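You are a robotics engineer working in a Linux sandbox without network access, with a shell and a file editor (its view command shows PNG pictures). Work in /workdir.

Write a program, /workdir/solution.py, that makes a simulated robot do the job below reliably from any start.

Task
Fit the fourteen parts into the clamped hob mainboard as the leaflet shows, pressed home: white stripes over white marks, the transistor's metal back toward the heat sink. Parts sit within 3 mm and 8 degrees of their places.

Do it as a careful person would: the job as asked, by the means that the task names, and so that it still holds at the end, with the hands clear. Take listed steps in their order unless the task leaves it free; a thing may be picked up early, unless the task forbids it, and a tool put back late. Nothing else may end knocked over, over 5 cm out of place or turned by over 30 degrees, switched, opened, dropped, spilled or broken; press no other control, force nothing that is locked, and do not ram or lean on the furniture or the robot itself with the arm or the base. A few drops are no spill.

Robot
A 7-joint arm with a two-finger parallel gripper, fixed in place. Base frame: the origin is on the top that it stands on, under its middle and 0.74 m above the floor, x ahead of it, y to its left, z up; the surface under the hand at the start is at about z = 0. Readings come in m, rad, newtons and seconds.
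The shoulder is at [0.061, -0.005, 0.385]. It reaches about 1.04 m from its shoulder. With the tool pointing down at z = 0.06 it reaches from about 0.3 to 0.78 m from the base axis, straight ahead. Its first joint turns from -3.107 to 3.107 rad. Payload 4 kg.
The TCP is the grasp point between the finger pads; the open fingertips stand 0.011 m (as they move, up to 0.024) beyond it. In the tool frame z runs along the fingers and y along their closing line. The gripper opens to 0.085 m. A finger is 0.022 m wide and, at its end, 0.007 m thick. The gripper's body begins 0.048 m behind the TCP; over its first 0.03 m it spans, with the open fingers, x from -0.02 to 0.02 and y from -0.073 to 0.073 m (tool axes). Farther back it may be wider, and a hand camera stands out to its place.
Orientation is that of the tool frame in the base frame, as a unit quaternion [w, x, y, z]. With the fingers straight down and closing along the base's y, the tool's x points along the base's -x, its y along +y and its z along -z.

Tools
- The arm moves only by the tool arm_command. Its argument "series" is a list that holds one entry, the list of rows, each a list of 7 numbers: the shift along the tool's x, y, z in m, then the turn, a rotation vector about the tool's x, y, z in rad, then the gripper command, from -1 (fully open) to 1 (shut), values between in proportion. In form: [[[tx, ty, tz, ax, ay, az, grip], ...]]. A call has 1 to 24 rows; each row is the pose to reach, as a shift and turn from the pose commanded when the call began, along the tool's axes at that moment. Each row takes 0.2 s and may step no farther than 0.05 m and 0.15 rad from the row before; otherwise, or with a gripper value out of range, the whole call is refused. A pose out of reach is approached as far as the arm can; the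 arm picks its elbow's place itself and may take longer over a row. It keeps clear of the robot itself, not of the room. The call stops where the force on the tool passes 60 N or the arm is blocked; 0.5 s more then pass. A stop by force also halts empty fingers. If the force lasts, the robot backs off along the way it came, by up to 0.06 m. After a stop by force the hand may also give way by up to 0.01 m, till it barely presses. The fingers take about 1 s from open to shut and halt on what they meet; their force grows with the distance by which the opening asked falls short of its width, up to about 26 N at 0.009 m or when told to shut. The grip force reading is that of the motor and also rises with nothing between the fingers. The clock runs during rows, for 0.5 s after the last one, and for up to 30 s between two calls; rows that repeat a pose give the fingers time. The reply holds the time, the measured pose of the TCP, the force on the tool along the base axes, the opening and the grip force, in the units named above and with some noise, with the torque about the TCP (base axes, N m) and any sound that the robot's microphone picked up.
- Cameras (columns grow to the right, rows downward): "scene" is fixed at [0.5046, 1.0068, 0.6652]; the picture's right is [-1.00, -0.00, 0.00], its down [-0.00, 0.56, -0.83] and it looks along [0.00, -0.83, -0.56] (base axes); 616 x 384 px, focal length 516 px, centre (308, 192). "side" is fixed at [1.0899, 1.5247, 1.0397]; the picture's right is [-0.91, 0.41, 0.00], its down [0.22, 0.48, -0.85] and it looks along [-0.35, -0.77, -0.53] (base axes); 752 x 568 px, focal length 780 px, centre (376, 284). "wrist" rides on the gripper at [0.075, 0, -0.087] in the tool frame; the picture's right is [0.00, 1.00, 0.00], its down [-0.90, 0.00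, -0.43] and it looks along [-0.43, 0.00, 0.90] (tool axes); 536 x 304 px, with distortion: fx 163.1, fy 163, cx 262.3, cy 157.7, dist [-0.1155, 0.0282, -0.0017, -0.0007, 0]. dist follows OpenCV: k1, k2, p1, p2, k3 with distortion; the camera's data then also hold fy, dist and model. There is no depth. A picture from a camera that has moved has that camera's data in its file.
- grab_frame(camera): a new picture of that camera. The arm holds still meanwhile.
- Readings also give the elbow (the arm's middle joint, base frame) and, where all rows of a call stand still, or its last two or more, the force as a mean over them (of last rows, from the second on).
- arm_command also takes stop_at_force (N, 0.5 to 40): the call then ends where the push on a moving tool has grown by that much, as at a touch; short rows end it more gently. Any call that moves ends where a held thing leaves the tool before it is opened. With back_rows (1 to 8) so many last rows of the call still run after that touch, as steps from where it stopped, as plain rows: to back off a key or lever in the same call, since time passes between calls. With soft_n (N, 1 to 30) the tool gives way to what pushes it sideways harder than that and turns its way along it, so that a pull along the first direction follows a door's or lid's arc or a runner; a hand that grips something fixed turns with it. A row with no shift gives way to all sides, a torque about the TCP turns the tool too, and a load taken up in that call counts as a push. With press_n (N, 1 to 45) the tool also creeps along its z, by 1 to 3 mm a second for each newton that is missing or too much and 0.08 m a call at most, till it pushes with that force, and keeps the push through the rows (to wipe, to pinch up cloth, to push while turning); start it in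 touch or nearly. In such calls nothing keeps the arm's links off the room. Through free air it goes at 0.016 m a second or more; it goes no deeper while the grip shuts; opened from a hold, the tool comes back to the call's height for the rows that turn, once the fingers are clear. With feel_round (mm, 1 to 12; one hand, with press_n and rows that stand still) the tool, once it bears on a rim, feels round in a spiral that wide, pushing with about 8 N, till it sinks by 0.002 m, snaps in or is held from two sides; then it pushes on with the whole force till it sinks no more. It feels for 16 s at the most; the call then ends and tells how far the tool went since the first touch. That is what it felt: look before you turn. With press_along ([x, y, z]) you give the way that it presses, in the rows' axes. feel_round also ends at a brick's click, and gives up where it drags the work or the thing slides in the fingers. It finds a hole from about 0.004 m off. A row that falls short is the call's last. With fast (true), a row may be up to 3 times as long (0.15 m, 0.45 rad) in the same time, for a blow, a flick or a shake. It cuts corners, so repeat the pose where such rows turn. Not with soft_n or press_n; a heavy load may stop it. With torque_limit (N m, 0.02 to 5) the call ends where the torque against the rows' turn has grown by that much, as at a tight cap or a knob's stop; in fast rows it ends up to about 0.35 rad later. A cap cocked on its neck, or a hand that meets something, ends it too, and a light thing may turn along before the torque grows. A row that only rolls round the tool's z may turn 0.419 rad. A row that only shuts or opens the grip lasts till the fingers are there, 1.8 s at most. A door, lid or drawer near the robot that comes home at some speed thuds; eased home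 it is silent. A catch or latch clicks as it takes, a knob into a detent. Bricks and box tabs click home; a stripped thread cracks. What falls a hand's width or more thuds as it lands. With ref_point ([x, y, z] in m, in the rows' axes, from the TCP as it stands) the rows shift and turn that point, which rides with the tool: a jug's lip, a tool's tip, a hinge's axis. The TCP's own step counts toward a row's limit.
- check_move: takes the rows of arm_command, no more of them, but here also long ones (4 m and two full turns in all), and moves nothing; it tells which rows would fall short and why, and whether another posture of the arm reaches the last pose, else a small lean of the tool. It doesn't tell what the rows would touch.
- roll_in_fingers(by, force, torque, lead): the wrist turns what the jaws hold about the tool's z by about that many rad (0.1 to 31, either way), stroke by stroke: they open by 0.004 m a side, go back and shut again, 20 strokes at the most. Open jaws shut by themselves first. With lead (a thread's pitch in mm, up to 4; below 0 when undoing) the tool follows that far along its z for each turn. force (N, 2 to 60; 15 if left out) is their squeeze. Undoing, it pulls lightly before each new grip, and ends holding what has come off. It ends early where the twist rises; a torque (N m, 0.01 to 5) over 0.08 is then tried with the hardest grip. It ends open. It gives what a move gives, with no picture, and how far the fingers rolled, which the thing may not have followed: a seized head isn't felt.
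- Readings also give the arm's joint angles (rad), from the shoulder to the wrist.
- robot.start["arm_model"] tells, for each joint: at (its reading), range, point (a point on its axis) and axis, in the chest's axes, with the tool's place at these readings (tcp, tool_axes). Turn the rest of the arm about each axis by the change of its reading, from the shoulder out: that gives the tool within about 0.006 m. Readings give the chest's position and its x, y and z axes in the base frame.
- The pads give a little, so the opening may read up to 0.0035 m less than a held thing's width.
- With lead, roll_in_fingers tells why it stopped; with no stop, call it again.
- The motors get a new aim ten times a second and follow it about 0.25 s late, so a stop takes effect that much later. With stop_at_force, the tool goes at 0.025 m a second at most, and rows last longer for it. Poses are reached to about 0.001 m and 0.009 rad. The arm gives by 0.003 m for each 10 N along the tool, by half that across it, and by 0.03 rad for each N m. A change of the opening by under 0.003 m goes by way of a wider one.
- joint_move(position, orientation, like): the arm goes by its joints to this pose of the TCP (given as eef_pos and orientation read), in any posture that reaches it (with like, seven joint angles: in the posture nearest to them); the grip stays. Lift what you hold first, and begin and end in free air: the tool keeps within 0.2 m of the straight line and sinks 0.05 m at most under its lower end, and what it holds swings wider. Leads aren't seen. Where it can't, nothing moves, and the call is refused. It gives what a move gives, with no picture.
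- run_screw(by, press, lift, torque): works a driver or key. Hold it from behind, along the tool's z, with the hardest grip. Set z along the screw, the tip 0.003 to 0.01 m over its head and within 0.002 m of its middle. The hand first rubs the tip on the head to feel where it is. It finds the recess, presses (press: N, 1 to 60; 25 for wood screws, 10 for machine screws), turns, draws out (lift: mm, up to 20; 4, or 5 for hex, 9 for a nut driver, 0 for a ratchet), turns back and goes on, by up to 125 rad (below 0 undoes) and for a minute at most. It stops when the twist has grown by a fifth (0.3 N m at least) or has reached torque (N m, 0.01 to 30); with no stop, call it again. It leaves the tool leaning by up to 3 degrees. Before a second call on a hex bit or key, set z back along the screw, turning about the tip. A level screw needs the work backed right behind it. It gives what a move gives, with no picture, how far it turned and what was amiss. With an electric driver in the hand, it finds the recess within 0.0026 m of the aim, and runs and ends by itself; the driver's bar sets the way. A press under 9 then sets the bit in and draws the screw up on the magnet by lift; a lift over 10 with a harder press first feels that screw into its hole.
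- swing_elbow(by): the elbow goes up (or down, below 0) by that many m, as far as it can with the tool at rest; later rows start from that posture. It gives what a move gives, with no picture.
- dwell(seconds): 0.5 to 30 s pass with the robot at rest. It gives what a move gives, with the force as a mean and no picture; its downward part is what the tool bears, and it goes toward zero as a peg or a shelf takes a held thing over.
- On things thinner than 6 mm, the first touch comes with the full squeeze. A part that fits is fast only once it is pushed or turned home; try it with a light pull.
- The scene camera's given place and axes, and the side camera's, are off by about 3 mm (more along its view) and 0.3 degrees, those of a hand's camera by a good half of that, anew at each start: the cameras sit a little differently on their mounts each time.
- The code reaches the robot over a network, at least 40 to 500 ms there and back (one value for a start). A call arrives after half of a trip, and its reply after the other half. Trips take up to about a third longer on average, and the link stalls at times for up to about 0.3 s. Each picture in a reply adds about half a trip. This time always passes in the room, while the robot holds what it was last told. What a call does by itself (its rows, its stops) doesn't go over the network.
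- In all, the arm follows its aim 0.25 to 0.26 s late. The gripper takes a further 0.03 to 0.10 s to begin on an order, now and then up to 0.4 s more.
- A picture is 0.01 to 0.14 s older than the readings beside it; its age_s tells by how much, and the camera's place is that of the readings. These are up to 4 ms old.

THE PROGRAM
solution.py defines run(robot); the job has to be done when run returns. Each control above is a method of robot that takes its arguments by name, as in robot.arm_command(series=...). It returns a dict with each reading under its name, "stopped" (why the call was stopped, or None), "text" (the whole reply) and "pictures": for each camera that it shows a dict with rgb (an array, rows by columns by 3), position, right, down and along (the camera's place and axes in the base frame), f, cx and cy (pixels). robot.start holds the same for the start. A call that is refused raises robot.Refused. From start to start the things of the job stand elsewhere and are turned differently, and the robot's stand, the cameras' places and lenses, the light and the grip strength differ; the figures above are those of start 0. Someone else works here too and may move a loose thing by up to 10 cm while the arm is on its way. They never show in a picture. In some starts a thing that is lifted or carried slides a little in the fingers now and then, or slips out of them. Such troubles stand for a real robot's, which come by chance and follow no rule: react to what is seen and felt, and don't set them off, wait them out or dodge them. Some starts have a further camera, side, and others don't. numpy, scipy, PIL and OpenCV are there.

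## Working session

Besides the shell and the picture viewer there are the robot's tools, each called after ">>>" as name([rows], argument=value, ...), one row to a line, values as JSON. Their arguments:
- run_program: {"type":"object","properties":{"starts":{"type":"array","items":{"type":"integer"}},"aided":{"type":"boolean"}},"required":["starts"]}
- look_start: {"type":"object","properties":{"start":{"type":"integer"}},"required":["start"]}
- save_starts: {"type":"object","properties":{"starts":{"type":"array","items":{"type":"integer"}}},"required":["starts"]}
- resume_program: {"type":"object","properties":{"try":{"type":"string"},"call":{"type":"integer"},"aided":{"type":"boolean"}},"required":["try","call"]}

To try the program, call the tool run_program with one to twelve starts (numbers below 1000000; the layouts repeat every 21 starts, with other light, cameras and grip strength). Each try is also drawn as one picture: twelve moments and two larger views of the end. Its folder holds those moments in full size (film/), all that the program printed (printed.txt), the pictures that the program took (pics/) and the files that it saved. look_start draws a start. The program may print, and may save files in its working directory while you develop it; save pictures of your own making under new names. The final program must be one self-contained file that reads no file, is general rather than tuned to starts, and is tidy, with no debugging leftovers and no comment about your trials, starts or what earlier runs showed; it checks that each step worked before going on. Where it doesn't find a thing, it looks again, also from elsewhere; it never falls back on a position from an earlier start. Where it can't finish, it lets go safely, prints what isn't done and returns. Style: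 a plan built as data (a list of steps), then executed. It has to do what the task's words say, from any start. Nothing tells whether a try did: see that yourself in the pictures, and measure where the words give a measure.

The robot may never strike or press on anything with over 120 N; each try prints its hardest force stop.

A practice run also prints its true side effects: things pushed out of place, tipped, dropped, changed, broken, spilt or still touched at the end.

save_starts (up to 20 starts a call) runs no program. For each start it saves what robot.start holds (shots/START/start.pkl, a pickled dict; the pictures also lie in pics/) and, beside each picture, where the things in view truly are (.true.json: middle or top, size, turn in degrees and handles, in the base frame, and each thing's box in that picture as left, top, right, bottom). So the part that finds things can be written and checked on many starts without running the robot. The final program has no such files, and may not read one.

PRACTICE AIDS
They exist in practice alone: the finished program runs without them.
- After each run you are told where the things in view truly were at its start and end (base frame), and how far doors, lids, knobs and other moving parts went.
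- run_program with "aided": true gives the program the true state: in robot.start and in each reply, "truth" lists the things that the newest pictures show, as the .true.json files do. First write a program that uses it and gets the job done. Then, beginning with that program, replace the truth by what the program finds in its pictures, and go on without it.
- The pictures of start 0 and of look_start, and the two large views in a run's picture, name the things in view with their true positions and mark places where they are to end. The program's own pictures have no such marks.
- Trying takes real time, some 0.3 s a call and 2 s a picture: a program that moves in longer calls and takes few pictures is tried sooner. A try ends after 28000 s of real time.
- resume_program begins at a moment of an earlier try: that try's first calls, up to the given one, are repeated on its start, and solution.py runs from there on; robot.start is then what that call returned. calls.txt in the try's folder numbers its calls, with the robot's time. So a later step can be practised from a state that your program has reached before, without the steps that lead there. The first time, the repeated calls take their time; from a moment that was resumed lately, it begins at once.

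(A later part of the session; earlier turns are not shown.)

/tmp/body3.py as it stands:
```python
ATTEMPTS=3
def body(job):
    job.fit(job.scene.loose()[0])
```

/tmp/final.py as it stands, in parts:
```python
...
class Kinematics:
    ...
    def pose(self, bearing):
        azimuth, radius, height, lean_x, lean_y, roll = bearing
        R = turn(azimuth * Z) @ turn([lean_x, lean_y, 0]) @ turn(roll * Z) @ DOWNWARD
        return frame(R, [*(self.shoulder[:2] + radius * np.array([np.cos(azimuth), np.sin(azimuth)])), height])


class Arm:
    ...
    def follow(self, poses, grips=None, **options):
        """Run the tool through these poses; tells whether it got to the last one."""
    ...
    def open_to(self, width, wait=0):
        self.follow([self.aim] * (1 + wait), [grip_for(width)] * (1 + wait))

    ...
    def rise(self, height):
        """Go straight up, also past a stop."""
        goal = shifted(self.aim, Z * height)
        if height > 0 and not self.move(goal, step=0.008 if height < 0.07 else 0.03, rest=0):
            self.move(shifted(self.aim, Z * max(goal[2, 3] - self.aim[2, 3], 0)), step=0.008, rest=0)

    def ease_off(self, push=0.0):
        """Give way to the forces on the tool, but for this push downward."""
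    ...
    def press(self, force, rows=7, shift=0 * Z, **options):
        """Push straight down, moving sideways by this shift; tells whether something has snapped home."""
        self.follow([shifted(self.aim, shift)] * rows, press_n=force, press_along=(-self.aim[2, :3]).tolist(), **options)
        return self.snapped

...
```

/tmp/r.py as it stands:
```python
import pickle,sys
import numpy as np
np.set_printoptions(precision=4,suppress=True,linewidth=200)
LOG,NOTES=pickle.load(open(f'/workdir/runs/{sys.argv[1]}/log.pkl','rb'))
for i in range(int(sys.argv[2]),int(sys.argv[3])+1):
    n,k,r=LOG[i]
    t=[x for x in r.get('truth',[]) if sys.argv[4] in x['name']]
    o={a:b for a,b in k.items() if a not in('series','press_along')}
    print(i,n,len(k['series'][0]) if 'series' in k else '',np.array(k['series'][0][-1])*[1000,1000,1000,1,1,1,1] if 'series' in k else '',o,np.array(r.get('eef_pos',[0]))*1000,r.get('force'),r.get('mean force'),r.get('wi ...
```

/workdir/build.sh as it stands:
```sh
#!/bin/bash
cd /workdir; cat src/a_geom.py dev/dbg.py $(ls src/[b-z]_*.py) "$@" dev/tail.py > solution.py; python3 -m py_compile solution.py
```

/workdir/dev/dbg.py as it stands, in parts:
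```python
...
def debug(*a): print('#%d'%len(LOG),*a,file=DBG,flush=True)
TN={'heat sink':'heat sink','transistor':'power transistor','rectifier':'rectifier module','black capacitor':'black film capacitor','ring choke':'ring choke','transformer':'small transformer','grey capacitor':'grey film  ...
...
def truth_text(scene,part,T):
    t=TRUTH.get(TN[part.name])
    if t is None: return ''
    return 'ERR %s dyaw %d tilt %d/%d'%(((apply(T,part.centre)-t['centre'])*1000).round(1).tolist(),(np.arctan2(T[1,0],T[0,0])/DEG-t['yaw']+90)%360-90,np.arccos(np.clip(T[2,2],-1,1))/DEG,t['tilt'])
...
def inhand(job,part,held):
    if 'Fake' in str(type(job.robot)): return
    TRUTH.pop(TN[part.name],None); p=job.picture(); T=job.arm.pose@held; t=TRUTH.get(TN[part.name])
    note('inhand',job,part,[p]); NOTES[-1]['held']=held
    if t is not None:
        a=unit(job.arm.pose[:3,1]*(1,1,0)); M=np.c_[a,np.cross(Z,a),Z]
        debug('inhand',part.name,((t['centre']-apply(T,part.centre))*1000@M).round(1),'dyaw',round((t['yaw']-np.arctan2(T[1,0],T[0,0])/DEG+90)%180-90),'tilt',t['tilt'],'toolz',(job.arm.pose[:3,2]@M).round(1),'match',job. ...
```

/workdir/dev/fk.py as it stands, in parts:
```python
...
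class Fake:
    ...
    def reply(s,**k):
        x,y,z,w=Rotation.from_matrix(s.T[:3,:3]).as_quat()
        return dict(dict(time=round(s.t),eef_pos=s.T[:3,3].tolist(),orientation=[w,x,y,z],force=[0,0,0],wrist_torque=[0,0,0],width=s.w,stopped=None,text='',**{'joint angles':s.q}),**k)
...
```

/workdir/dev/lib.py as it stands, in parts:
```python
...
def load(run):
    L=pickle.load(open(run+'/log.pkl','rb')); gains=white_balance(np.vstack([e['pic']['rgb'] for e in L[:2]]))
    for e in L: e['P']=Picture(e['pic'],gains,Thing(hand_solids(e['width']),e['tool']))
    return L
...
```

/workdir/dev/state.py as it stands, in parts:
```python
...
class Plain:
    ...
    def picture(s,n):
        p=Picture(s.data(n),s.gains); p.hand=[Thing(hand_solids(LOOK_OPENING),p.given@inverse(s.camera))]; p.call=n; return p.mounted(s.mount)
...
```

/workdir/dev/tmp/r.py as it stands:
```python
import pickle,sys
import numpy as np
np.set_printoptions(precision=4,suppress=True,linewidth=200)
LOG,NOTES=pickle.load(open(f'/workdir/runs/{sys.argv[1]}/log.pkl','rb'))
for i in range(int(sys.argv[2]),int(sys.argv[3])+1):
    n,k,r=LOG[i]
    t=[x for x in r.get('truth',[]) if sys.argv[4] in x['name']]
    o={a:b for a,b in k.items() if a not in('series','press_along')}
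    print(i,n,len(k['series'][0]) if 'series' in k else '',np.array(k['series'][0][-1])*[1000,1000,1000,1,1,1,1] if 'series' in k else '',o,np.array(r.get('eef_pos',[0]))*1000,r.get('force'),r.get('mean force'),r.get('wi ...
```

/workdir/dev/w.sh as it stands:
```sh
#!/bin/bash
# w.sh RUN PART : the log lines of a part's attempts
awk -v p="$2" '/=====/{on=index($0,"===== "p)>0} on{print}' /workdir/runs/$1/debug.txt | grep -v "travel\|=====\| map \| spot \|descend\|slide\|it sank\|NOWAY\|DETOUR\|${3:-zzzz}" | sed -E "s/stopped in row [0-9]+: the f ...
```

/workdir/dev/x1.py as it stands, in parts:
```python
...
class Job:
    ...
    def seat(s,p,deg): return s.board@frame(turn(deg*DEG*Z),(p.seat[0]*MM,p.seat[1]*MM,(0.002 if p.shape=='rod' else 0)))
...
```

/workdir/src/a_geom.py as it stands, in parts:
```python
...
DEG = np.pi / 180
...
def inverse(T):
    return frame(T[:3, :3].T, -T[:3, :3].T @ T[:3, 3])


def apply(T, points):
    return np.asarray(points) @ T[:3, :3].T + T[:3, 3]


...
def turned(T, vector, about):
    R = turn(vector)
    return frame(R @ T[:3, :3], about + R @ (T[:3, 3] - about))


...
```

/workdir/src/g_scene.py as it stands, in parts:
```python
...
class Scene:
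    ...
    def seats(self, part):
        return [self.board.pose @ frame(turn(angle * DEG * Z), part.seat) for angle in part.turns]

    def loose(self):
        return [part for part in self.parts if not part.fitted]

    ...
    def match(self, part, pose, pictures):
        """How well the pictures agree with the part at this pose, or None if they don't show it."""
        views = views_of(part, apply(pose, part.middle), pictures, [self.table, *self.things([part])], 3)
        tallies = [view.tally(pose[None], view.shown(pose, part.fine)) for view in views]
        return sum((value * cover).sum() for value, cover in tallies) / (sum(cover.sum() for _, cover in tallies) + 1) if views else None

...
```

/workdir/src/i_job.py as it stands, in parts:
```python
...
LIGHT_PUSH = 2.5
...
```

```bash
cd /workdir && for d in runs/02[0-8]*; do if [ -f $d/debug.txt ]; then r=$(basename $d); o=$(dev/w.sh $r buzzer | grep -E "move plug_in|inhand|touch|pressed|firm|top press|!!" | sed -E 's/^#[0-9]+ //; s/ at \[93.*//; s/toolz.*//' | tr '\n' '|' | cut -c1-420); [ -n "$o" ] && echo "$r $o"; fi; done | head -40
```

```text
021_start1 down [ 0.269 -0.231 0.212] [ 0.9 -0.3 -0.1] touch|move plug_in 7.2 1.1 0.016 0.004 [[0.7,-0.7,0],[-0.5,-0.5,-0.7]]|inhand [-1.1 0.2 -0.5] dyaw -3 tilt 3 |touch [-0.2 0.9 6.4] True|pressed [-0.2 1.1 6. ] [ 0.9 -0.3 7.7] 0.02 False|pressed [-0.4 2.8 3.2] [1.8 0.1 6.7] 0.1 False|top touch [-0.8 0.7 4.6] True 0|top press 10 [ 1.2 1.7 -0.1] [1.67 2.29 6.83] True|
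021_start10 down [-0.898 0.228 0.392] [ 0.8 0. -0.6] touch|move plug_in 7.1 1.2 0.016 0.004 [[0.7,0.7,0],[-0.4,0.5,-0.8]]|inhand [0.3 2.3 0.3] dyaw -2 tilt 2 |touch [-0.8 0.8 6. ] True|pressed [-0.4 -0. 5.7] [-0.1 1.1 8.2] 0.0 False|pressed [ 0.2 -4.7 2.1] [-1. -1.1 6.7] 0.08 False|top touch [-0.7 -0.1 3.1] True 0|top press 10 [-2. -1.3 -0.2] [-3.15 -1.54 8.13] True|
021_start11 down [-0.982 0.852 -0.432] [-0.3 0.5 1.2] touch|move plug_in 7.6 1.2 0.016 0.004 [[0,1,0],[-0.6,0,-0.8]]|!! test drop|down [ 1.505 -1.049 -0.1 ] [0.4 0. 0.3] touch|down [0.503 1.159 0.509] [-0.3 0.1 -0.7] touch|move plug_in 7.5 1.2 0.016 0.004 [[0.1,1,0],[-0.6,0,-0.8]]|inhand [ 0.5 0.2 -0.5] dyaw -3 tilt 2 |touch [-0.7 0.1 7.3] True|pressed [-0.6 0.1 5.6] [-0.7 -0. 7. ] 0.09 False|top touch [-0.5 0.2 5.2] True 0|top 
021_start13 move plug_in 7.5 1.2 0.016 0.004 [[0.8,-0.6,0],[0.4,0.5,-0.8]]|inhand [-0.2 -0.4 -0.2] dyaw 3 tilt 1 |touch [ 0.2 -0.6 7.2] True|pressed [ 0.3 -0.4 5.3] [-0.4 -0.4 6.8] -0.14 False|top touch [0.4 0.7 5.1] True 0|top press 10 [ 0.9 0.4 -0.1] [-0.27 0.19 6.4 ] True|
021_start15 down [1.364 0.730 0.1 ] [0.1 0.1 1.1] touch|!! the arm finds no way there|down [ 0.088 -0.244 -0.2 ] [ 0.1 -0.1 0.1] touch|move plug_in 7.5 1.1 0.016 0.004 [[-1,0.3,0],[0.2,0.7,-0.7]]|!! test drop|down [ 0.729 -2.227 -0.1 ] [-0.3 0.2 -0.8] touch|down [-0.189 0.622 1.171] [ 1. -0.1 0.5] touch|move plug_in 7.6 1.2 0.016 0.004 [[-0.7,-0.7,0],[0.5,-0.5,-0.8]]|inhand [-0.5 0.5 0.5] dyaw 2 tilt 1 |touch [0.7 0.7 7.4] True|
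021_start16 !! the fingers met something|down [ 0.564 -1.192 0.984] [0.3 0.8 0.7] touch|move plug_in 7.3 1.2 0.016 0.004 [[1,-0.2,0],[0.2,0.6,-0.8]]|!! test drop|!! it is not to be seen|!! it is not to be seen|!! it is not to be seen|!! it is not to be seen|!! it is not to be seen|!! it is not to be seen|
021_start17 down [-0.954 -0.840 0.348] [ 0.3 -0.2 0.6] touch|move plug_in 7.7 1.2 0.016 0.004 [[0.7,0.7,0],[-0.4,0.5,-0.8]]|!! stopped in row 2: the held thing left the tool|down [-0.952 1.127 0.002] [0.2 0.2 0.9] touch|move plug_in 7.4 1.1 0.016 0.004 [[-1,-0.1,0],[0,0.7,-0.7]]|!! the arm finds no way there|move plug_in 7.4 1.1 0.016 0.004 [[1,0,0],[0,-0.7,-0.7]]|inhand [-0.6 0.5 -0.5] dyaw 1 tilt 1 |touch [-0. -0.9 5.7] True|p
021_start3 down [-0.509 0.065 0. ] [0. 0.3 0.7] touch|move plug_in 7.8 1.2 0.016 0.004 [[-1,0,0],[0,-0.6,-0.8]]|!! test drop|move plug_in 6.8 1.1 0.016 0.004 [[1,0,0],[0,-0.7,-0.7]]|inhand [-0.4 -0.5 0.3] dyaw -1 tilt 2 |touch [-1.2 -0.5 6.1] True|pressed [-1.3 -0.1 5.5] [ 1.2 -1.1 8.3] 0.03 False|pressed [0.1 0.1 2.8] [ 2.5 -1.3 7.3] 0.11 False|top touch [-0.3 -1. 2.5] True 0|top press 10 [-0. -1.2 -0.1] [-1.54 0.05 8.53] True
021_start4 down [ 1.343 -0.901 -0.076] [ 0.6 -0.4 1. ] touch|move plug_in 7.4 1.2 0.016 0.004 [[-0.7,-0.7,0],[0.4,-0.5,-0.8]]|!! it slipped out of the fingers|down [-0.181 -0.028 -0.3 ] [-0.2 0.6 0.5] touch|down [ 0.043 -1.501 0.773] [0.7 0.1 0.1] touch|move plug_in 7.6 1.2 0.016 0.004 [[0,1,0],[-0.6,0,-0.8]]|!! it slipped out of the fingers|down [ 0.543 -0.701 0.450] [ 0.2 -0.5 0.3] touch|move plug_in 7.4 1.2 0.016 0.004 [[-0.
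021_start5 down [-0.441 -0.326 1.095] [-0.7 -0.1 1.1] touch|move plug_in 7.2 1.2 0.016 0.004 [[-0.7,0.7,0],[-0.4,-0.5,-0.8]]|inhand [ 0.7 0.1 -1. ] dyaw 1 tilt 1 |touch [-1.1 -0. 6.4] True|pressed [-0.8 0.2 3.6] [-0.4 -2.2 6.2] -0.06 False|top touch [0.2 0.3 2.8] True 16|top press 10 [ 0.3 0.6 -0.4] [-0.33 -1.1 7.27] True|
021_start9 down [ 0.439 -0.065 0.397] [-0.2 -0.2 0.4] touch|move plug_in 7.7 1.2 0.016 0.004 [[-0.7,0.7,0],[-0.4,-0.5,-0.8]]|inhand [-0.1 0.4 -0.2] dyaw 3 tilt 0 |touch [-0.4 0.4 7.5] True|pressed [-0.5 0.4 5.5] [0.4 0. 7.1] -0.16 False|top touch [-1.1 -0.1 5.2] True 0|top press 10 [-0.6 0. -0.2] [-0.46 -1.12 6.69] True|
022_start43 down [ 0.224 -0.345 -0.174] [-0.4 0.3 -0.1] touch|move plug_in 7.8 1.2 0.016 0.004 [[-0.7,0.7,0],[-0.4,-0.5,-0.8]]|inhand [-0.2 -0.4 1.1] dyaw 1 tilt 1 |touch [ 0.3 -0.4 5.1] True|pressed [ 0.5 -0.2 4.3] [ 0.5 -0.4 8. ] -0.06 False|top touch [ 0.4 -0.2 3.3] True 0|top press 10 [ 0.4 -0.5 -0. ] [-0.26 0.58 7.21] True|
022_start44 down [0.953 0.858 0.492] [ 0.7 -1. 0.1] touch|move plug_in 7.5 1.2 0.016 0.004 [[0.7,-0.7,0],[0.5,0.5,-0.8]]|inhand [ 0.2 0.6 -0.3] dyaw 1 tilt 3 |touch [-1.5 0.7 5.4] True|
022_start45 down [0.179 0.114 0.147] [-0.4 -1.5 0.9] touch|move plug_in 7.7 1.2 0.016 0.004 [[1,0,0],[0,0.6,-0.8]]|inhand [-0.3 0.2 -0.9] dyaw 1 tilt 2 |touch [0.5 0.1 6.2] True|pressed [0.6 0. 5.5] [-1.2 0.3 8. ] -0.05 False|top touch [ 0.8 -0.6 5.1] True 0|top press 10 [ 1.4 -1.6 -0. ] [ 0.54 -1.9 6.72] True|
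022_start47 !! it slipped out of the fingers|!! the fingers met something|down [-0.204 0.501 0.1 ] [1. 0.4 1. ] touch|down [-0.245 -0.197 0.137 ] [-0.3 0. -0.3] touch|move plug_in 7.6 1.2 0.016 0.004 [[-1,0,0],[0,-0.6,-0.8]]|!! it slipped out of the fingers|!! the fingers met something|!! it is not where it seemed to be|!! the arm finds no way there|!! the arm finds no way there|!! the fingers met something|!! the arm finds no w
022_start48 down [-1.941 -0.237 0.419] [ 0.7 -0.8 0.4] touch|move plug_in 6.7 1.1 0.016 0.004 [[0,-1,0],[-0.7,0,-0.7]]|inhand [-0.8 -0.4 0.3] dyaw -1 tilt 2 |touch [-0.5 -0. 7.3] True|pressed [-1.1 -0.5 5.3] [-0.5 2. 8.1] -0.05 False|top touch [1. 0.8 5.1] True 0|top press 10 [ 0.4 0.6 -0.1] [-0.5 0.44 6.25] True|
022_start50 down [ 0.697 -0.025 0.717] [ 0.7 -1.3 -0.1] touch|move plug_in 7.5 1.2 0.016 0.004 [[0,-1,0],[0.6,0,-0.8]]|inhand [0.7 0.2 0.5] dyaw -2 tilt 3 |touch [-0.7 0.3 6.9] True|pressed [-0.6 1.3 4.5] [-0.1 -0.1 7.5] 0.06 False|top touch [0.4 0.7 5.2] True 0|top press 10 [ 0.4 0.8 -0.2] [-0.37 1.05 5.98] True|
022_start53 down [-0.006 -0.003 0.760] [0. 0.5 0.5] touch|move plug_in 7.6 1.2 0.016 0.004 [[0,1,0],[-0.6,0,-0.8]]|inhand [-0.1 0.5 -0.6] dyaw 1 tilt 3 |touch [-0.3 -1.3 6.3] True|pressed [-0.5 -0.6 5.4] [0.7 0.1 7.6] -0.03 False|top touch [-0.6 -0.1 5.6] True 0|top press 10 [-1. -0.7 -0.3] [-1.85 -0.18 6.67] True|
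022_start54 down [-0.17 -0.669 1.073] [ 0.8 -0.1 -0.4] touch|move plug_in 7.4 1.2 0.016 0.004 [[-0.7,-0.7,0],[0.4,-0.5,-0.8]]|inhand [0.3 0.3 0.1] dyaw -1 tilt 0 |touch [-0.2 0.7 5.7] True|pressed [-0.3 0.7 3. ] [0.1 0.5 6.4] 0.08 False|top touch [-0.4 -1.2 3.1] True 0|top press 10 [ 0.3 -1.4 -0.2] [ 0.04 -0.85 7.56] True|
022_start55 move plug_in 7.4 1.2 0.016 0.004 [[0.7,-0.7,0],[0.4,0.5,-0.8]]|inhand [-0.1 -0.2 -0.5] dyaw 4 tilt 3 |touch [ 0.2 -0.5 7.7] True|pressed [ 0.2 -0.2 6.5] [-0.2 -0.5 7.7] -0.12 False|top touch [0.2 0.3 5.4] True 0|top press 10 [ 0.7 0.3 -0.1] [-0.22 0.53 5.73] True|
022_start56 down [ 0.234 -0.239 0.679] [0. 0.1 0.5] touch|move plug_in 7.6 1.2 0.016 0.004 [[-0.7,0.7,0],[-0.4,-0.5,-0.8]]|inhand [-0.1 -0.4 0.8] dyaw 1 tilt 2 |touch [-0.8 -0.4 4.8] True|pressed [-0.3 0.2 1.2] [-0.6 -0.3 5.9] -0.07 False|top touch [-0.6 0.2 1.6] True 16|top press 10 [-0.3 -0. -0.2] [-0.37 0.46 8.1 ] True|
022_start60 down [ 0.351 -0.581 0.544] [0.1 0.4 0.1] touch|move plug_in 7.7 1.2 0.016 0.004 [[0,1,0],[-0.6,0,-0.8]]|inhand [ 0.3 0.9 -2.7] dyaw 0 tilt 0 |touch [-0.2 0. 6.9] True|
022_start61 down [ 0.210 -0.785 1.408] [-0.1 -0.2 -0.1] touch|move plug_in 7.3 1.1 0.016 0.004 [[0.7,-0.7,0],[-0.5,-0.5,-0.7]]|inhand [-0.6 -0. 0.5] dyaw 0 tilt 1 |touch [ 0.4 -0.1 5.2] True|pressed [0.3 0. 4.8] [-1.5 -0.2 8.1] 0.01 False|top touch [-1.3 0.2 4.9] True 0|top press 10 [-1.2 0.5 -0.1] [-0.98 -0.03 6.47] True|
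023_start63 down [ 0.295 -0.803 0.924] [0.1 0.3 1.6] touch|move plug_in 7.7 1.2 0.016 0.004 [[-0.7,0.7,0],[-0.5,-0.5,-0.8]]|inhand [-0.3 -0.1 -1.4] dyaw -1 tilt 1 |touch [ 0.9 -0.6 6.8] True|pressed [ 0.4 -1.7 4.2] [ 2.3 -2.6 6.8] 0.01 False|top touch [-0.6 0.3 3.6] True 0|top press 10 [-0.5 -0.3 -0. ] [-0.72 -0.9 7.35] True|
023_start66 down [-0.620 -0.552 0.385] [-0.2 -0.2 0. ] touch|move plug_in 7.8 1.2 0.016 0.004 [[-1,0.1,0],[0,-0.6,-0.8]]|inhand [ 0.1 -0.2 -1.7] dyaw -5 tilt 0 |touch [0.2 0.2 8.9] True|pressed [0. 0.2 7.7] [-0.1 -0.4 7.6] 0.07 False|top touch [-0.1 0. 5.1] True 0|top press 10 [ 0.1 0.2 -0.1] [-1.41 0.08 6.46] True|
023_start67 down [-0.836 -0.965 1.116] [0.5 0. 1.3] touch|down [ 0.564 0.107 -0.2 ] [-0.2 -0.7 0.8] touch|move plug_in 7.4 1.2 0.016 0.004 [[-0.7,-0.7,0],[0.4,-0.5,-0.8]]|inhand [-0.3 0.4 -0.7] dyaw 1 tilt 2 |touch [-0.5 -0.5 6.8] True|pressed [-0.5 -0.6 6.3] [0. 0.4 7.8] -0.02 False|
023_start68 !! the arm finds no way there |down [-0.417 -0.157 0.903] [-0.1 0. 0.8] touch|move plug_in 7.2 1.2 0.016 0.004 [[0.7,-0.7,0],[0.4,0.5,-0.8]]|inhand [-0.7 -0.6 -0.7] dyaw 2 tilt 2 |touch [-0.2 0.2 7.5] True|pressed [0.3 0.4 2.8] [-0.5 0.2 5. ] -0.07 False|top touch [0.4 0.5 1.6] True 16|top press 10 [ 0.6 0.6 -0.4] [-0.12 0.07 8.02] True|
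023_start72 down [ 0.518 0.081 -0.760] [0.7 0.4 0.6] touch|move plug_in 7.7 1.2 0.016 0.004 [[-0.7,0.7,0],[-0.4,-0.5,-0.8]]|inhand [ 0.9 0. -0.6] dyaw 1 tilt 4 |touch [0.7 0.4 6. ] True|pressed [1. 0.1 5.6] [ 0.6 -0. 7.8] -0.01 False|pressed [0. 0.6 1.3] [ 0.7 -1.5 5.4] -0.09 False|
023_start73 down [ 0.610 -0.141 -0.298] [-0.2 -0.5 1.3] touch|move plug_in 7.4 1.1 0.016 0.004 [[0.7,0.7,0],[0.5,-0.5,-0.7]]|inhand [ 0.1 -0.6 -1.4] dyaw 0 tilt 1 |touch [-0.1 -0.1 6.3] True|
023_start74 down [ 0.511 -1.104 0.439] [-1. -0.3 1. ] touch|move plug_in 7.6 1.2 0.016 0.004 [[0,-1,0],[0.6,0,-0.8]]|inhand [-0. 0. -0.6] dyaw 0 tilt 4 |touch [-0.7 -0.7 6.3] True|
023_start78 down [ 0.053 -1.177 0.816] [-0.5 -0.2 0.5] touch|move plug_in 7.5 1.2 0.016 0.004 [[-0.7,0.7,0],[-0.4,-0.5,-0.8]]|inhand [0.4 0.1 0.2] dyaw 2 tilt 1 |touch [-0. -0.7 7.8] True|pressed [-0.3 -0.8 5.3] [-0.8 -0.3 7. ] -0.11 False|top touch [-0.5 0.4 5.2] True 8|top press 10 [-0.2 -0.3 -0.2] [0.58 0.19 5.48] True|
023_start79 down [-0.814 0.441 -0.237] [ 0.4 -0.5 0.8] touch|move plug_in 7.6 1.2 0.016 0.004 [[0.7,-0.7,0],[0.5,0.5,-0.8]]|inhand [ 0.2 -0.3 0.2] dyaw -2 tilt 3 |touch [-0.4 -0.2 7.1] True|pressed [-0.4 -0.1 5.3] [ 0.4 -0.7 6.7] 0.12 False|top touch [ 0.6 -1.7 4.8] True 16|top press 10 [-0.2 -1.6 -0.3] [-0.56 -0.34 5.75] True|
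023_start80 down [-0.716 -0.188 -0.669] [-0.3 -0.8 0.8] touch|move plug_in 7.7 1.2 0.016 0.004 [[-0.7,-0.7,0],[0.5,-0.5,-0.8]]|down [-0.369 0.353 0.1 ] [-0.2 1. 1.2] touch|!! the arm finds no way there |move plug_in 7.4 1.1 0.016 0.004 [[0.7,0.7,0],[0.5,-0.5,-0.7]]|inhand [-0.2 -0.1 -0.5] dyaw -4 tilt 1 |touch [0.5 0.5 7.6] True|pressed [0.6 0.6 5.6] [-0.2 0.2 7. ] 0.1 False|top touch [-0.4 -0.1 4.9] True 0|top press 10 [-0.5 -0
023_start83 down [0.586 0.723 0.57 ] [0. 0. 0.4] touch|down [-0.564 -0.727 0.2 ] [-0.8 1.1 -0.4] touch|move plug_in 7.4 1.2 0.016 0.004 [[0.8,0.6,0],[-0.4,0.5,-0.8]]|inhand [ 0.4 -0. 0.8] dyaw -7 tilt 4 |touch [ 0.9 -0.1 5.3] True|pressed [ 0.4 -1.1 4.8] [0.3 0.2 7.9] -0.01 False|pressed [0.3 1.8 4.2] [-0.3 1.2 8.6] 0.14 False|top touch [ 0.2 -0.3 5.7] True 0|top press 10 [ 1.1 -1.2 -0. ] [ 1.13 -1.74 5.67] True|
024_start100 !! the fingers met something |down [1.227 0.174 0.747] [ 0.1 -0.3 0.4] touch|move plug_in 7.6 1.2 0.016 0.004 [[0.7,-0.7,0],[0.5,0.5,-0.8]]|inhand [0.7 0.3 0.2] dyaw -1 tilt 3 |touch [ 0.7 -1. 6.2] True|pressed [ 0. -0.6 3.8] [ 0.3 -0.4 7. ] 0.06 False|top touch [ 0.6 -0.9 4. ] True 16|top press 10 [ 0.1 -1.5 -0.1] [-0.81 -1.67 6.99] True|
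024_start102 down [ 0.614 -0.619 0.681] [ 0.4 -0.3 0. ] touch|move plug_in 7.4 1.2 0.016 0.004 [[-0.7,-0.7,0],[0.4,-0.5,-0.8]]|inhand [-0.3 -0.1 -1.6] dyaw -2 tilt 1 |touch [0. 0.1 8.9] True|pressed [ 0.1 -0.1 6.6] [0.1 0.6 7.1] 0.11 False|top touch [-0.5 0.7 4.7] True 8|top press 10 [-0.2 0.9 -0.1] [0.27 0.39 6.36] True|
024_start103 down [ 1.047 0.008 -1.007] [0.5 0.4 0.7] touch|move plug_in 7.3 1.2 0.016 0.004 [[-0.6,-0.8,0],[0.5,-0.4,-0.8]]|inhand [-0. -0.5 -0.9] dyaw 54 tilt 1 |touch [ 0.8 -0.6 6.3] True|pressed [ 0.6 -0.5 5.6] [0. 0.8 8.5] 0.04 False|pressed [ 0.6 -0.4 5.5] [0.5 0.2 8. ] -0.02 False|inhand [-0.2 -0.2 -0.3] dyaw 54 tilt 1 |down [-0.093 0.394 -0.2 ] [1.3 0.2 0.7] touch|!! the pins do not find their holes |move plug_in 7.8 1.2 
024_start85 down [0.331 0.193 1.043] [ 0.6 -0.4 0.5] touch|move plug_in 7.6 1.2 0.016 0.004 [[0.9,-0.4,0],[0.2,0.6,-0.8]]|inhand [-0.2 -0.2 0.3] dyaw -21 tilt 1 |touch [-0.1 -0.9 6. ] True|pressed [-0.1 -0.6 5.4] [-0.7 0.5 8. ] 0.02 False|pressed [ 0.5 -0.6 5.5] [-0.5 -0.7 7.8] 0.01 False|inhand [ 0.4 -0.7 -0.7] dyaw -21 tilt 4 |down [0.370 0.093 0.2 ] [ 0.3 -0.6 0.5] touch|!! the pins do not find their holes |move plug_in 7.4 1
024_start86 !! it is not to be seen |!! it is not to be seen |!! it is not to be seen |!! it is not to be seen |!! it is not to be seen |!! it is not to be seen |!! it is not to be seen |!! it is not to be seen |!! it is not to be seen |!! it is not to be seen |!! it is not to be seen |!! it is not to be seen |!! it is not to be seen |!! it is not to be seen |!! it is not to be seen |!! it is not to be seen |!! it is not to be s
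024_start90 down [-0.055 -0.025 1.008 ] [-0.6 0.8 -0.2] touch|move plug_in 6.9 1.1 0.016 0.004 [[0.1,-1,0],[-0.7,0,-0.7]]|inhand [0.5 0.3 0.3] dyaw 3 tilt 0 |touch [-0.1 -0.5 7.2] True|pressed [ 0.4 -0.8 4.9] [0.6 0.8 7.6] -0.15 False|top touch [-0.3 -0.3 5. ] True 0|top press 10 [-0.5 -0.3 -0.3] [-0.23 0.6 6.65] True|
```

```bash
cd /workdir && cat > /tmp/pl.py <<'E'
import sys,glob,json
run=sys.argv[1]
fs=sorted(glob.glob(f'/workdir/runs/{run}/pics/*_wrist.json'),key=lambda f:int(f.split('/')[-1].split('_')[0]))[1:]
calls=[l.split() for l in open(f'/workdir/runs/{run}/calls.txt') if 'grab_frame' in l]
print(len(fs),len(calls))
out=[]
for f,c in zip(fs,calls):
    n=int(f.split('/')[-1].split('_')[0])
    if int(sys.argv[2])<=n<=int(sys.argv[3]): out.append('%d(c%s):%s'%(n,c[0],','.join('%d'%round(x*1000) for x in json.load(open(f))['position'])))
print(' '.join(out))
E
python3 /tmp/pl.py 029_start133 400 520;  python3 /tmp/pl.py 029_start126 380 720; cat /tmp/crop.py; python3 - <<'E'
import pickle
for r in ('029_start126','029_start133'):
    s=pickle.load(open(f'/tmp/state_{r}.pkl','rb')); print(s['board'].round(3), s['poses']['buzzer'][0].round(3))
E
```

```text
464 464
401(c354):-73,-254,127 406(c359):-76,-332,89 409(c362):-69,-218,146 413(c366):-74,-350,141 434(c386):90,-370,133 437(c389):126,-347,75 440(c392):37,-373,92 444(c395):152,-325,139 457(c408):-74,-365,134 460(c411):-158,-415,88 463(c414):-39,-345,76 467(c417):-194,-434,49 489(c439):298,-41,129 492(c442):282,-72,124 496(c445):334,-18,75 498(c447):414,28,47 516(c465):-156,-318,128
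155 155
391(c349):459,-121,133 393(c351):480,-84,75 397(c354):412,-206,86 399(c356):396,-238,51 420(c376):753,108,128 422(c378):777,83,126 425(c381):686,180,85 427(c383):700,164,134 444(c399):454,217,131 447(c402):456,259,74 450(c405):454,175,75 454(c409):455,349,46 476(c430):351,-279,125 479(c433):337,-225,86 482(c436):420,-345,81 486(c439):406,-224,128 514(c466):524,-110,131 518(c470):526,-12,90 521(c473):524,-151,81 526(c478):447,-111,75 529(c481):568,-110,82 533(c484):474,-234,54 538(c489):525,-109,139 542(c493):454,-79,77 546(c497):564,-126,81 548(c499):494,-181,76 551(c502):556,-38,76 554(c504):626,-25,70 568(c518):456,-123,134 571(c521):434,-159,76 575(c525):476,-85,76 580(c529):387,-240,47 615(c564):443,31,133 618(c567):480,-5,74 623(c571):392,86,96 625(c573):333,138,45 675(c622):444,30,156 679(c626):478,-6,73 682(c629):388,86,96 685(c632):496,-25,139 699(c645):433,152,134 702(c648):380,231,87 705(c651):458,116,77 708(c654):355,260,50
# crop.py RUN  x,y,z(mm):n,n,n ...   zoomed crops round a place
exec(open('/workdir/dev/lib.py').read())
def pic(run,n):
    f=f'/workdir/runs/{run}/pics/{n:03d}_wrist.png'; d=json.load(open(f[:-3]+'json')); d['rgb']=cv2.imread(f)[...,::-1]; return Picture(d,np.ones(3))
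tiles=[]
for a in sys.argv[1:]:
    if ':' not in a: run=a; continue
    c,ns=a.split(':'); c=np.array(eval(c))*MM; span=c[3] if len(c)>3 else 0.06; c=c[:3]
    for n in map(int,ns.split(',')):
        P=pic(run,n); z=unit(c-P.pose[:3,3]); x=unit(np.cross(z,Z)); y=np.cross(z,x)
        s=Sheet(frame(np.stack([x,y,z],1),c),(span,)*2,span/260)
        im=np.ascontiguousarray(np.clip(255*(np.nan_to_num(P.sample(s.points))/200).clip(0)**0.6,0,255).astype(np.uint8))
        cv2.putText(im,str(n),(3,14),0,0.5,(255,255,0),1); tiles.append(im)
sheet(tiles,6)
[[-0.707  0.707  0.     0.539]
 [-0.707 -0.707  0.     0.069]
 [ 0.     0.     1.     0.02 ]
 [ 0.     0.     0.     1.   ]] [[ 1.    -0.007  0.     0.525]
 [ 0.007  1.     0.    -0.109]
 [ 0.     0.     1.     0.006]
 [ 0.     0.     0.     1.   ]]
[[-1.    -0.001  0.     0.18 ]
 [ 0.001 -1.     0.    -0.231]
 [ 0.     0.     1.     0.02 ]
 [ 0.     0.     0.     1.   ]] [[-0.783 -0.622  0.    -0.027]
 [ 0.622 -0.783  0.    -0.317]
 [ 0.     0.     1.     0.006]
 [ 0.     0.     0.     1.   ]]
```

```bash
cd /workdir && python3 /tmp/pl.py 029_start133 570 680; python3 dev/mkres2.py && ./build.sh /tmp/res_head.py /tmp/body3.py
```

```text
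464 464
573(c519):-146,-376,54 588(c534):-135,-396,134 592(c538):-58,-395,72 596(c542):-214,-395,71 598(c544):-109,-399,162 635(c580):87,-235,185 638(c583):88,-267,95 642(c587):-119,-171,190 649(c593):191,-172,196 655(c599):81,-233,230 657(c601):146,-272,261 662(c606):-40,-174,261 665(c609):49,-224,161 669(c612):-151,-172,170 672(c615):157,-242,108 674(c617):82,-232,231 677(c620):40,-257,218 679(c622):179,-161,216
```

```bash
cd /workdir && cat > /tmp/body4.py <<'E'
def body(job):
    arm=job.arm; S=job.scene; part=S.loose()[0]; seat=S.seats(part)[0]
    arm.grip=1.0
    def show(t):
        job.picture()
        debug(t,arm.width,arm.force,arm.reply['wrist_torque'],(arm.pose[:3,3]-seat[:3,3])@seat[:3,:3]*1000,(arm.pose[:3,1:3].T@seat[:3,:3]).round(2).tolist(),truth_text(S,part,seat),TRUTH.get(TN[part.name]))
    show('start')
    arm.open_to(arm.width+0.005); show('opened')
    arm.rise(0.03); show('risen')
E
./build.sh /tmp/res_head.py /tmp/body4.py
```

```text
(no output)
```

>>> resume_program(try="029_start133", call=566, aided=true)

```text
start 133: the program ran to its end; ended at 1374 s after 6 calls; force stops 0; side effects: none; picture: runs/031_start133/film.png
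truly, at the start (base frame, m): heat sink middle [0.46, -0.337, 0.014], turned -175.0 degrees; power transistor middle [0.497, -0.227, 0.022], turned 180.0 degrees; rectifier module middle [-0.049, -0.208, 0.021], turned 178.0 degrees; ring choke middle [0.51, -0.448, 0.008], turned -163.0 degrees; black film capacitor middle [-0.23, -0.315, 0.009], turned 84.0 degrees; control card middle [-0.071, -0.257, 0.025], turned 178.0 degrees; grey film capacitor middle [0.25, -0.132, 0.01], turned 98.0 degrees; small transformer middle [0.328, -0.266, 0.015], turned 80.0 degrees; ceramic fuse middle [-0.157, -0.32, 0.003], turned -128.0 degrees; yellow film capacitor middle [0.297, -0.043, 0.007], turned 121.0 degrees; white relay middle [0.093, -0.369, 0.008], turned 126.0 degrees; blue can capacitor middle [-0.088, -0.466, 0.007], turned 115.0 degrees; purple can capacitor middle [0.31, -0.346, 0.006], turned -16.0 degrees; buzzer middle [-0.026, -0.317, 0.01], turned -37.0 degrees; pink parts block middle [0.435, -0.227, 0.007], turned 180.0 degrees; leaflet middle [0.191, -0.497, 0.133], turned -180.0 degrees
truly, at the end (base frame, m): heat sink middle [0.236, -0.274, 0.033], turned 0.0 degrees; power transistor middle [0.262, -0.255, 0.028], turned -180.0 degrees; rectifier module middle [0.216, -0.255, 0.027], turned 180.0 degrees; ring choke middle [0.156, -0.274, 0.035], turned 180.0 degrees; black film capacitor middle [0.1, -0.274, 0.031], turned 180.0 degrees; control card middle [0.238, -0.226, 0.031], turned 180.0 degrees; grey film capacitor middle [0.16, -0.232, 0.032], turned 0.0 degrees; small transformer middle [0.102, -0.232, 0.028], turned 180.0 degrees; ceramic fuse middle [0.262, -0.19, 0.027], turned 0.0 degrees; yellow film capacitor middle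 [0.214, -0.19, 0.028], turned 180.0 degrees; white relay middle [0.176, -0.19, 0.025], turned 0.0 degrees; blue can capacitor middle [-0.088, -0.466, 0.007], turned 115.0 degrees; purple can capacitor middle [0.31, -0.346, 0.006], turned -16.0 degrees; buzzer middle [0.086, -0.19, 0.031], turned 0.0 degrees; pink parts block middle [-0.054, -0.208, 0.012], turned 178.0 degrees; leaflet middle [0.191, -0.497, 0.133], turned -180.0 degrees
cpu 1 wall 3 calls 6
```

```bash
cd /workdir && cat runs/031_start133/debug.txt | cut -c1-400; python3 /tmp/r.py 031_start133 0 6 buzzer 2>/dev/null| sed -E "s/  +/ /g; s/None//g" | cut -c1-260; sed -n 1,145p src/g_travel.py | grep -n "def " ; grep -n "def best_grip" -A48 src/d_world.py;  grep -n "def tool_axes" -A30 src/d_world.py
```

```text
#2 start 0.0155 [-2.18  2.95  2.58] [0.12, 0.05, -0.07] [12.9348 15.4893 32.7   ] [[0.77, -0.64, 0.0], [-0.45, -0.54, -0.71]] ERR [0.8, 0.7, -7.0] dyaw 174 tilt 0/1 {'name': 'buzzer', 'centre': [0.086, -0.19, 0.031], 'size': [0.016, 0.016, 0.02], 'yaw': 5.0, 'tilt': 1, 'foot_top_z': [0.021, 0.041]}
#4 opened 0.0207 [0.04 0.22 0.31] [0.02, 0.02, -0.05] [13.0349 15.3894 32.7   ] [[0.76, -0.65, 0.01], [-0.45, -0.54, -0.71]] ERR [0.8, 0.7, -7.0] dyaw 179 tilt 0/1 {'name': 'buzzer', 'centre': [0.086, -0.19, 0.031], 'size': [0.016, 0.016, 0.02], 'yaw': 0.0, 'tilt': 1, 'foot_top_z': [0.021, 0.041]}
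#6 risen 0.0207 [-0.1  0.6  0.1] [0.02, -0.01, -0.01] [11.2337 16.5876 62.    ] [[0.76, -0.65, 0.01], [-0.45, -0.54, -0.71]] ERR [0.8, 0.7, -7.0] dyaw 179 tilt 0/1 {'name': 'buzzer', 'centre': [0.086, -0.19, 0.031], 'size': [0.016, 0.016, 0.02], 'yaw': 0.0, 'tilt': 1, 'foot_top_z': [0.021, 0.041]}
0 grab_frame {'camera': 'wrist'} [0]      [([0.086, -0.19, 0.031], 1, 5.0)]
1 grab_frame {'camera': 'wrist'} [0]      [([0.086, -0.19, 0.031], 1, 5.0)]
2 arm_command 1 [0. 0. 0. 0. 0. 0. 0.5176] {} [ 73.7 -204.7 52.7] [0.2, -0.7, -0.6] [0.04, 0.22, 0.31] 0.0207   [([0.086, -0.19, 0.031], 1, 0.0)]
3 grab_frame {'camera': 'wrist'} [0]      [([0.086, -0.19, 0.031], 1, 0.0)]
4 arm_command 4 [-21.2045 0.12 -21.2216 0. 0. 0. 0.5176] {} [ 75.5 -205.9 82. ] [-0.1, 0.6, 0.1]  0.0207   [([0.086, -0.19, 0.031], 1, 0.0)]
5 grab_frame {'camera': 'wrist'} [0]      [([0.086, -0.19, 0.031], 1, 0.0)]
7:def with_margins(path):
12:def envelope(offsets):
18:def sweep(arm, goal, joints, calm):
25:    def attitude(share):
43:def route(path, obstacles, points, low=False):
64:def detour(arm, goal, joints, obstacles, points):
78:def travel(arm, goal, obstacles, opening=None, load=(), onward=()):
85:    def sound(joints, poses):
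89:    def postures():
93:    def take(rising, poses):
119:def viewpoint(arm, camera, target, direction, radius, distances, obstacles, heading):
100:def best_grip(part, axes, places, least):
101-    """The firmest grip with these tool axes that is clear at each place (pose, obstacles, play, clearance)."""
102-    patch, width = contact_patch(part, axes[:, 1])
103-    flat, across = (patch - part.middle) @ axes[:, [0, 2]], (patch[0] - part.middle) @ axes[:, 1]
104-    step = 1.0 * MM
105-    span = np.abs(flat[:, 0]).max() + 8 * MM
106-    tips = lattice(np.arange(-int(span / step), int(span / step) + 1) * step,
107-                   np.arange(flat[:, 1].min() + 2 * MM, min(flat[:, 1].max() + 6 * MM, flat[:, 1].min() + 0.03), step))
108-    inside = np.minimum(PAD / 2 - np.abs(flat[:, 0] - tips[:, :1]), tips[:, 1:] - flat[:, 1])
109-    cover = np.clip(inside / (2 * MM), 0, 1)
110-    weight = cover.sum(1) + 1e-9
111-    centre = cover @ flat / weight[:, None]
112-    spread = np.sqrt(np.maximum(cover @ (flat ** 2).sum(1) / weight - (centre ** 2).sum(1), 0))
113-    lever = np.linalg.norm((centre @ axes[:, [0, 2]].T)[:, :2], axis=1)
114-    hold = 5 * np.tanh(spread / (5 * MM)) - 0.12 * lever / MM - 0.03 * np.abs(centre[:, 0] - tips[:, 0]) / MM
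115-    hold -= 0.02 * (tips[:, 1] - flat[:, 1].min()) / MM
116-    hold[spread < least] = -np.inf
117-    while np.isfinite(hold.max()):
118-        i = np.argmax(hold)
119-        hand = frame(axes, part.middle + axes @ [tips[i, 0], across, tips[i, 1] - fingertip(width)])
120-        for pose, obstacles, play, clear in places:
121-            lack = obstacles.shortfall(pose @ hand, (width, min(width + 2 * play, STROKE)), clear, clear + 4 * MM)
122-            if lack > 0:
123-                hold[np.linalg.norm(tips - tips[i], axis=1) < max(lack, step / 2)] = -np.inf
124-                break
125-        else:
126-            return Grip(hand, width, hold[i])
127-    return None
128-
129-
130-def tool_axes(part, pose, tilts):
131-    """Tool axes in the part's frame for each way to close on it, with the fingers tilted by these angles."""
132-    for axis in closing_axes(part, pose):
133-        down = unit(axis * (axis @ pose[2, :3]) - pose[2, :3])
134-        for y, tilt in itertools.product((axis, -axis), tilts):
135-            z = turn(tilt * DEG * y) @ down
136-            yield np.stack([np.cross(y, z), y, z], 1), tilt
137-
130:def tool_axes(part, pose, tilts):
131-    """Tool axes in the part's frame for each way to close on it, with the fingers tilted by these angles."""
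132-    for axis in closing_axes(part, pose):
133-        down = unit(axis * (axis @ pose[2, :3]) - pose[2, :3])
134-        for y, tilt in itertools.product((axis, -axis), tilts):
135-            z = turn(tilt * DEG * y) @ down
136-            yield np.stack([np.cross(y, z), y, z], 1), tilt
137-
```

```bash
cd /workdir && cat > /tmp/body4.py <<'E'
def body(job):
    arm=job.arm; S=job.scene; part=S.loose()[0]; seat=S.seats(part)[0]
    arm.grip=1.0
    pins=apply(inverse(arm.pose),seat[:3,3]+0.001*Z)
    def twist(): return (arm.reply['wrist_torque']-np.cross(arm.pose[:3,:3]@pins,arm.reply['force']))[2]
    def show(t):
        debug(t,round(twist(),3),arm.force,(apply(arm.pose,pins)-seat[:3,3])@seat[:3,:3]*1000,truth_text(S,part,seat),arm.snapped)
    arm.ease_off(LIGHT_PUSH); show('eased')
    arm.press(9); show('pressed')
    for _ in range(5):
        t=twist()
        if arm.snapped: break
        arm.follow([turned(arm.aim,np.sign(t)*(abs(t)>0.05)*2*DEG*Z,apply(arm.aim,pins))]*7,press_n=9,press_along=(-arm.aim[2,:3]).tolist()); show('turned')
E
./build.sh /tmp/res_head.py /tmp/body4.py
```

```text
(no output)
```

>>> resume_program(try="029_start133", call=566, aided=true)

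```text
start 133: the program ran to its end; ended at 1382 s after 8 calls; force stops 0; side effects: pb buzzer is still touched; picture: runs/032_start133/film.png
truly, at the start (base frame, m): heat sink middle [0.46, -0.337, 0.014], turned -175.0 degrees; power transistor middle [0.497, -0.227, 0.022], turned 180.0 degrees; rectifier module middle [-0.049, -0.208, 0.021], turned 178.0 degrees; ring choke middle [0.51, -0.448, 0.008], turned -163.0 degrees; black film capacitor middle [-0.23, -0.315, 0.009], turned 84.0 degrees; control card middle [-0.071, -0.257, 0.025], turned 178.0 degrees; grey film capacitor middle [0.25, -0.132, 0.01], turned 98.0 degrees; small transformer middle [0.328, -0.266, 0.015], turned 80.0 degrees; ceramic fuse middle [-0.157, -0.32, 0.003], turned -128.0 degrees; yellow film capacitor middle [0.297, -0.043, 0.007], turned 121.0 degrees; white relay middle [0.093, -0.369, 0.008], turned 126.0 degrees; blue can capacitor middle [-0.088, -0.466, 0.007], turned 115.0 degrees; purple can capacitor middle [0.31, -0.346, 0.006], turned -16.0 degrees; buzzer middle [-0.026, -0.317, 0.01], turned -37.0 degrees; pink parts block middle [0.435, -0.227, 0.007], turned 180.0 degrees; leaflet middle [0.191, -0.497, 0.133], turned -180.0 degrees
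truly, at the end (base frame, m): heat sink middle [0.236, -0.274, 0.033], turned 0.0 degrees; power transistor middle [0.262, -0.255, 0.028], turned -180.0 degrees; rectifier module middle [0.216, -0.255, 0.027], turned 180.0 degrees; ring choke middle [0.156, -0.274, 0.035], turned 180.0 degrees; black film capacitor middle [0.1, -0.274, 0.031], turned 180.0 degrees; control card middle [0.238, -0.226, 0.031], turned 180.0 degrees; grey film capacitor middle [0.16, -0.232, 0.032], turned 0.0 degrees; small transformer middle [0.102, -0.232, 0.028], turned 180.0 degrees; ceramic fuse middle [0.262, -0.19, 0.027], turned 0.0 degrees; yellow film capacitor middle [0.214, -0.19, 0.028], turned 180.0 degrees; white relay middle [0.176, -0.19, 0.025], turned 0.0 degrees; blue can capacitor middle [-0.088, -0.466, 0.007], turned 115.0 degrees; purple can capacitor middle [0.31, -0.346, 0.006], turned -16.0 degrees; buzzer middle [0.087, -0.19, 0.024], turned -1.0 degrees; pink parts block middle [-0.054, -0.208, 0.012], turned 178.0 degrees; leaflet middle [0.191, -0.497, 0.133], turned -180.0 degrees
cpu 1 wall 5 calls 8
```

```bash
cd /workdir && cat runs/032_start133/debug.txt | cut -c1-300
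```

```text
#4 eased -0.045 [0.2  0.6  0.94] [-0.0113 -0.0931  1.0454] ERR [0.8, 0.7, -7.0] dyaw 174 tilt 0/0 False
#5 pressed -0.123 [-0.82 -0.22  8.05] [-0.2867 -0.2169  0.3363] ERR [0.8, 0.7, -6.0] dyaw 174 tilt 0/0 False
#6 turned -0.128 [ 0.41 -0.62  8.68] [ 0.0567 -0.0516 -0.6505] ERR [0.8, 0.7, -6.0] dyaw 176 tilt 0/0 False
#7 turned -0.091 [ 0.26 -1.23  8.48] [-0.3712 -0.1434 -1.5988] ERR [0.8, 0.7, -4.0] dyaw 178 tilt 0/0 False
#8 turned 0.111 [ 0.87 -1.67  6.33] [-0.8496 -0.0978 -6.0812] ERR [-0.2, 0.7, 0.0] dyaw 180 tilt 0/0 True
```

```bash
cd /workdir && cat > /tmp/tw.py <<'E'
import glob,re,pickle,collections,numpy as np,os
TN={'buzzer':'buzzer','purple can':'purple','blue can':'blue','heat sink':'heat','transistor':'transistor','rectifier':'rectifier','black capacitor':'black','ring choke':'choke','transformer':'transformer','grey capacitor':'grey','control card':'card','relay':'relay','yellow capacitor':'yellow'}
out=collections.defaultdict(list)
for d in sorted(glob.glob('/workdir/runs/02[1-8]*')):
    if not os.path.exists(d+'/log.pkl'): continue
    L=pickle.load(open(d+'/log.pkl','rb'))[0]; part=None; dy=None
    for l in open(d+'/debug.txt'):
        m=re.match(r'#(\d+) move (.*?) plug_in',l)
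        if m: part=m[2]
        m=re.match(r'#(\d+) inhand.*dyaw (-?\d+)',l)
        if m: dy=int(m[2])
        m=re.match(r'#(\d+) pressed \[(.*?)\]',l)
        if m and dy is not None:
            r=L[int(m[1])-1][2]; t=[x for x in r.get('truth',[]) if TN[part] in x['name']]
            if t:
                lever=np.subtract(t[0]['centre'],r['eef_pos']); tw=(r['wrist_torque']-np.cross(lever,r['force']))[2]
                out[part].append((dy,round(float(tw)*100),float(m[2].split()[2])))
            dy=None
for p,v in out.items(): print(p,len(v),' '.join('%d:%d@%.0f'%x for x in sorted(v)))
E
python3 /tmp/tw.py
```

```text
rectifier 28 -2:19@5 -1:11@5 -1:15@5 -1:19@5 0:-17@3 0:-16@3 0:-12@5 0:-10@5 0:-7@2 0:-7@5 0:-4@6 0:-2@6 0:0@6 0:1@3 0:1@6 0:4@5 0:5@5 0:8@6 0:12@3 0:14@6 1:-28@6 1:-21@5 1:-19@6 1:-15@5 1:-14@5 1:-9@5 1:-9@5 1:-3@6
control card 3 -1:17@5 0:3@6 0:5@2
relay 19 -1:0@7 -1:2@1 -1:2@6 -1:5@2 0:-7@2 0:-6@5 0:-5@3 0:-2@0 0:-2@1 0:-2@5 0:-2@6 0:-1@3 0:0@2 0:0@4 0:0@5 0:1@4 0:3@5 1:-9@6 1:-8@2
buzzer 62 -21:2@5 -9:2@5 -9:7@5 -8:-2@6 -7:-1@5 -6:-3@6 -6:0@6 -5:8@8 -5:11@6 -4:1@5 -4:10@6 -3:0@6 -3:8@6 -2:-2@6 -2:0@5 -2:4@4 -2:11@5 -2:13@7 -1:-4@5 -1:-2@6 -1:3@4 -1:5@1 -1:7@3 -1:7@4 -1:9@3 0:-3@2 0:4@5 1:-9@4 1:-8@5 1:-7@1 1:-6@4 1:-6@6 1:-5@4 1:-3@4 1:-3@6 1:-2@5 1:0@6 2:-11@5 2:-10@5 2:-9@5 2:-7@3 2:-7@6 3:-17@5 3:-17@6 3:-15@6 3:-14@5 3:-14@6 4:-12@6 6:-11@6 6:-10@4 6:-8@6 8:-17@7 8:-12@7 10:-7@5 16:-1@5 26:5@5 42:0@5 47:0@5 48:-3@5 51:0@5 54:3@6 62:-1@5
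transistor 15 -2:7@4 -1:5@1 -1:5@4 -1:11@5 0:0@5 0:1@7 0:3@5 0:3@6 1:0@5 2:0@6 4:-17@3 4:-13@4 4:-12@5 6:0@5 8:-1@6
purple can 40 -20:1@6 -14:-1@6 -11:8@7 -9:-4@5 -8:4@6 -7:14@6 -4:6@5 -3:3@5 -3:3@5 -3:3@6 -3:4@6 -3:5@6 -3:6@4 -3:7@7 -2:1@5 -2:1@5 -2:2@1 -2:2@3 -2:2@5 -2:3@3 -2:3@4 -2:3@6 -2:4@4 -2:7@5 -1:1@5 -1:4@2 -1:5@6 0:-4@4 0:1@6 1:-2@6 1:-1@6 2:-4@5 2:-3@5 2:2@5 3:-4@5 5:-8@5 6:-9@6 6:-7@5 6:-1@6 10:-5@7
blue can 35 -15:-1@6 -10:3@7 -6:7@5 -6:7@6 -5:8@5 -5:10@6 -4:-2@-6 -4:7@6 -4:9@5 -4:10@5 -3:6@5 -3:7@5 -3:10@6 -3:11@7 -2:5@3 -2:5@4 -2:6@5 -2:12@6 0:-2@5 0:-1@5 1:-7@6 1:-3@5 1:-1@3 2:-5@6 3:-12@5 3:-10@6 3:-9@6 3:-6@5 4:-11@6 4:-9@7 5:-9@5 5:-5@6 6:-7@7 6:3@5 14:-16@5
ring choke 9 0:-14@3 0:-8@3 0:-3@3 0:-2@6 0:-1@8 0:0@1 0:1@6 0:5@6 1:-1@-0
grey capacitor 19 -1:-3@3 -1:2@-0 0:-2@-0 0:-2@22 0:-1@-0 0:-1@0 0:0@-1 0:0@0 0:0@22 0:1@0 0:1@1 0:1@4 0:2@0 0:2@22 0:2@22 0:3@-2 0:20@3 1:0@0 1:1@22
black capacitor 5 0:-4@2 0:-2@-1 0:1@5 1:-25@5 1:1@4
heat sink 1 0:-3@-2
transformer 1 0:2@6
```

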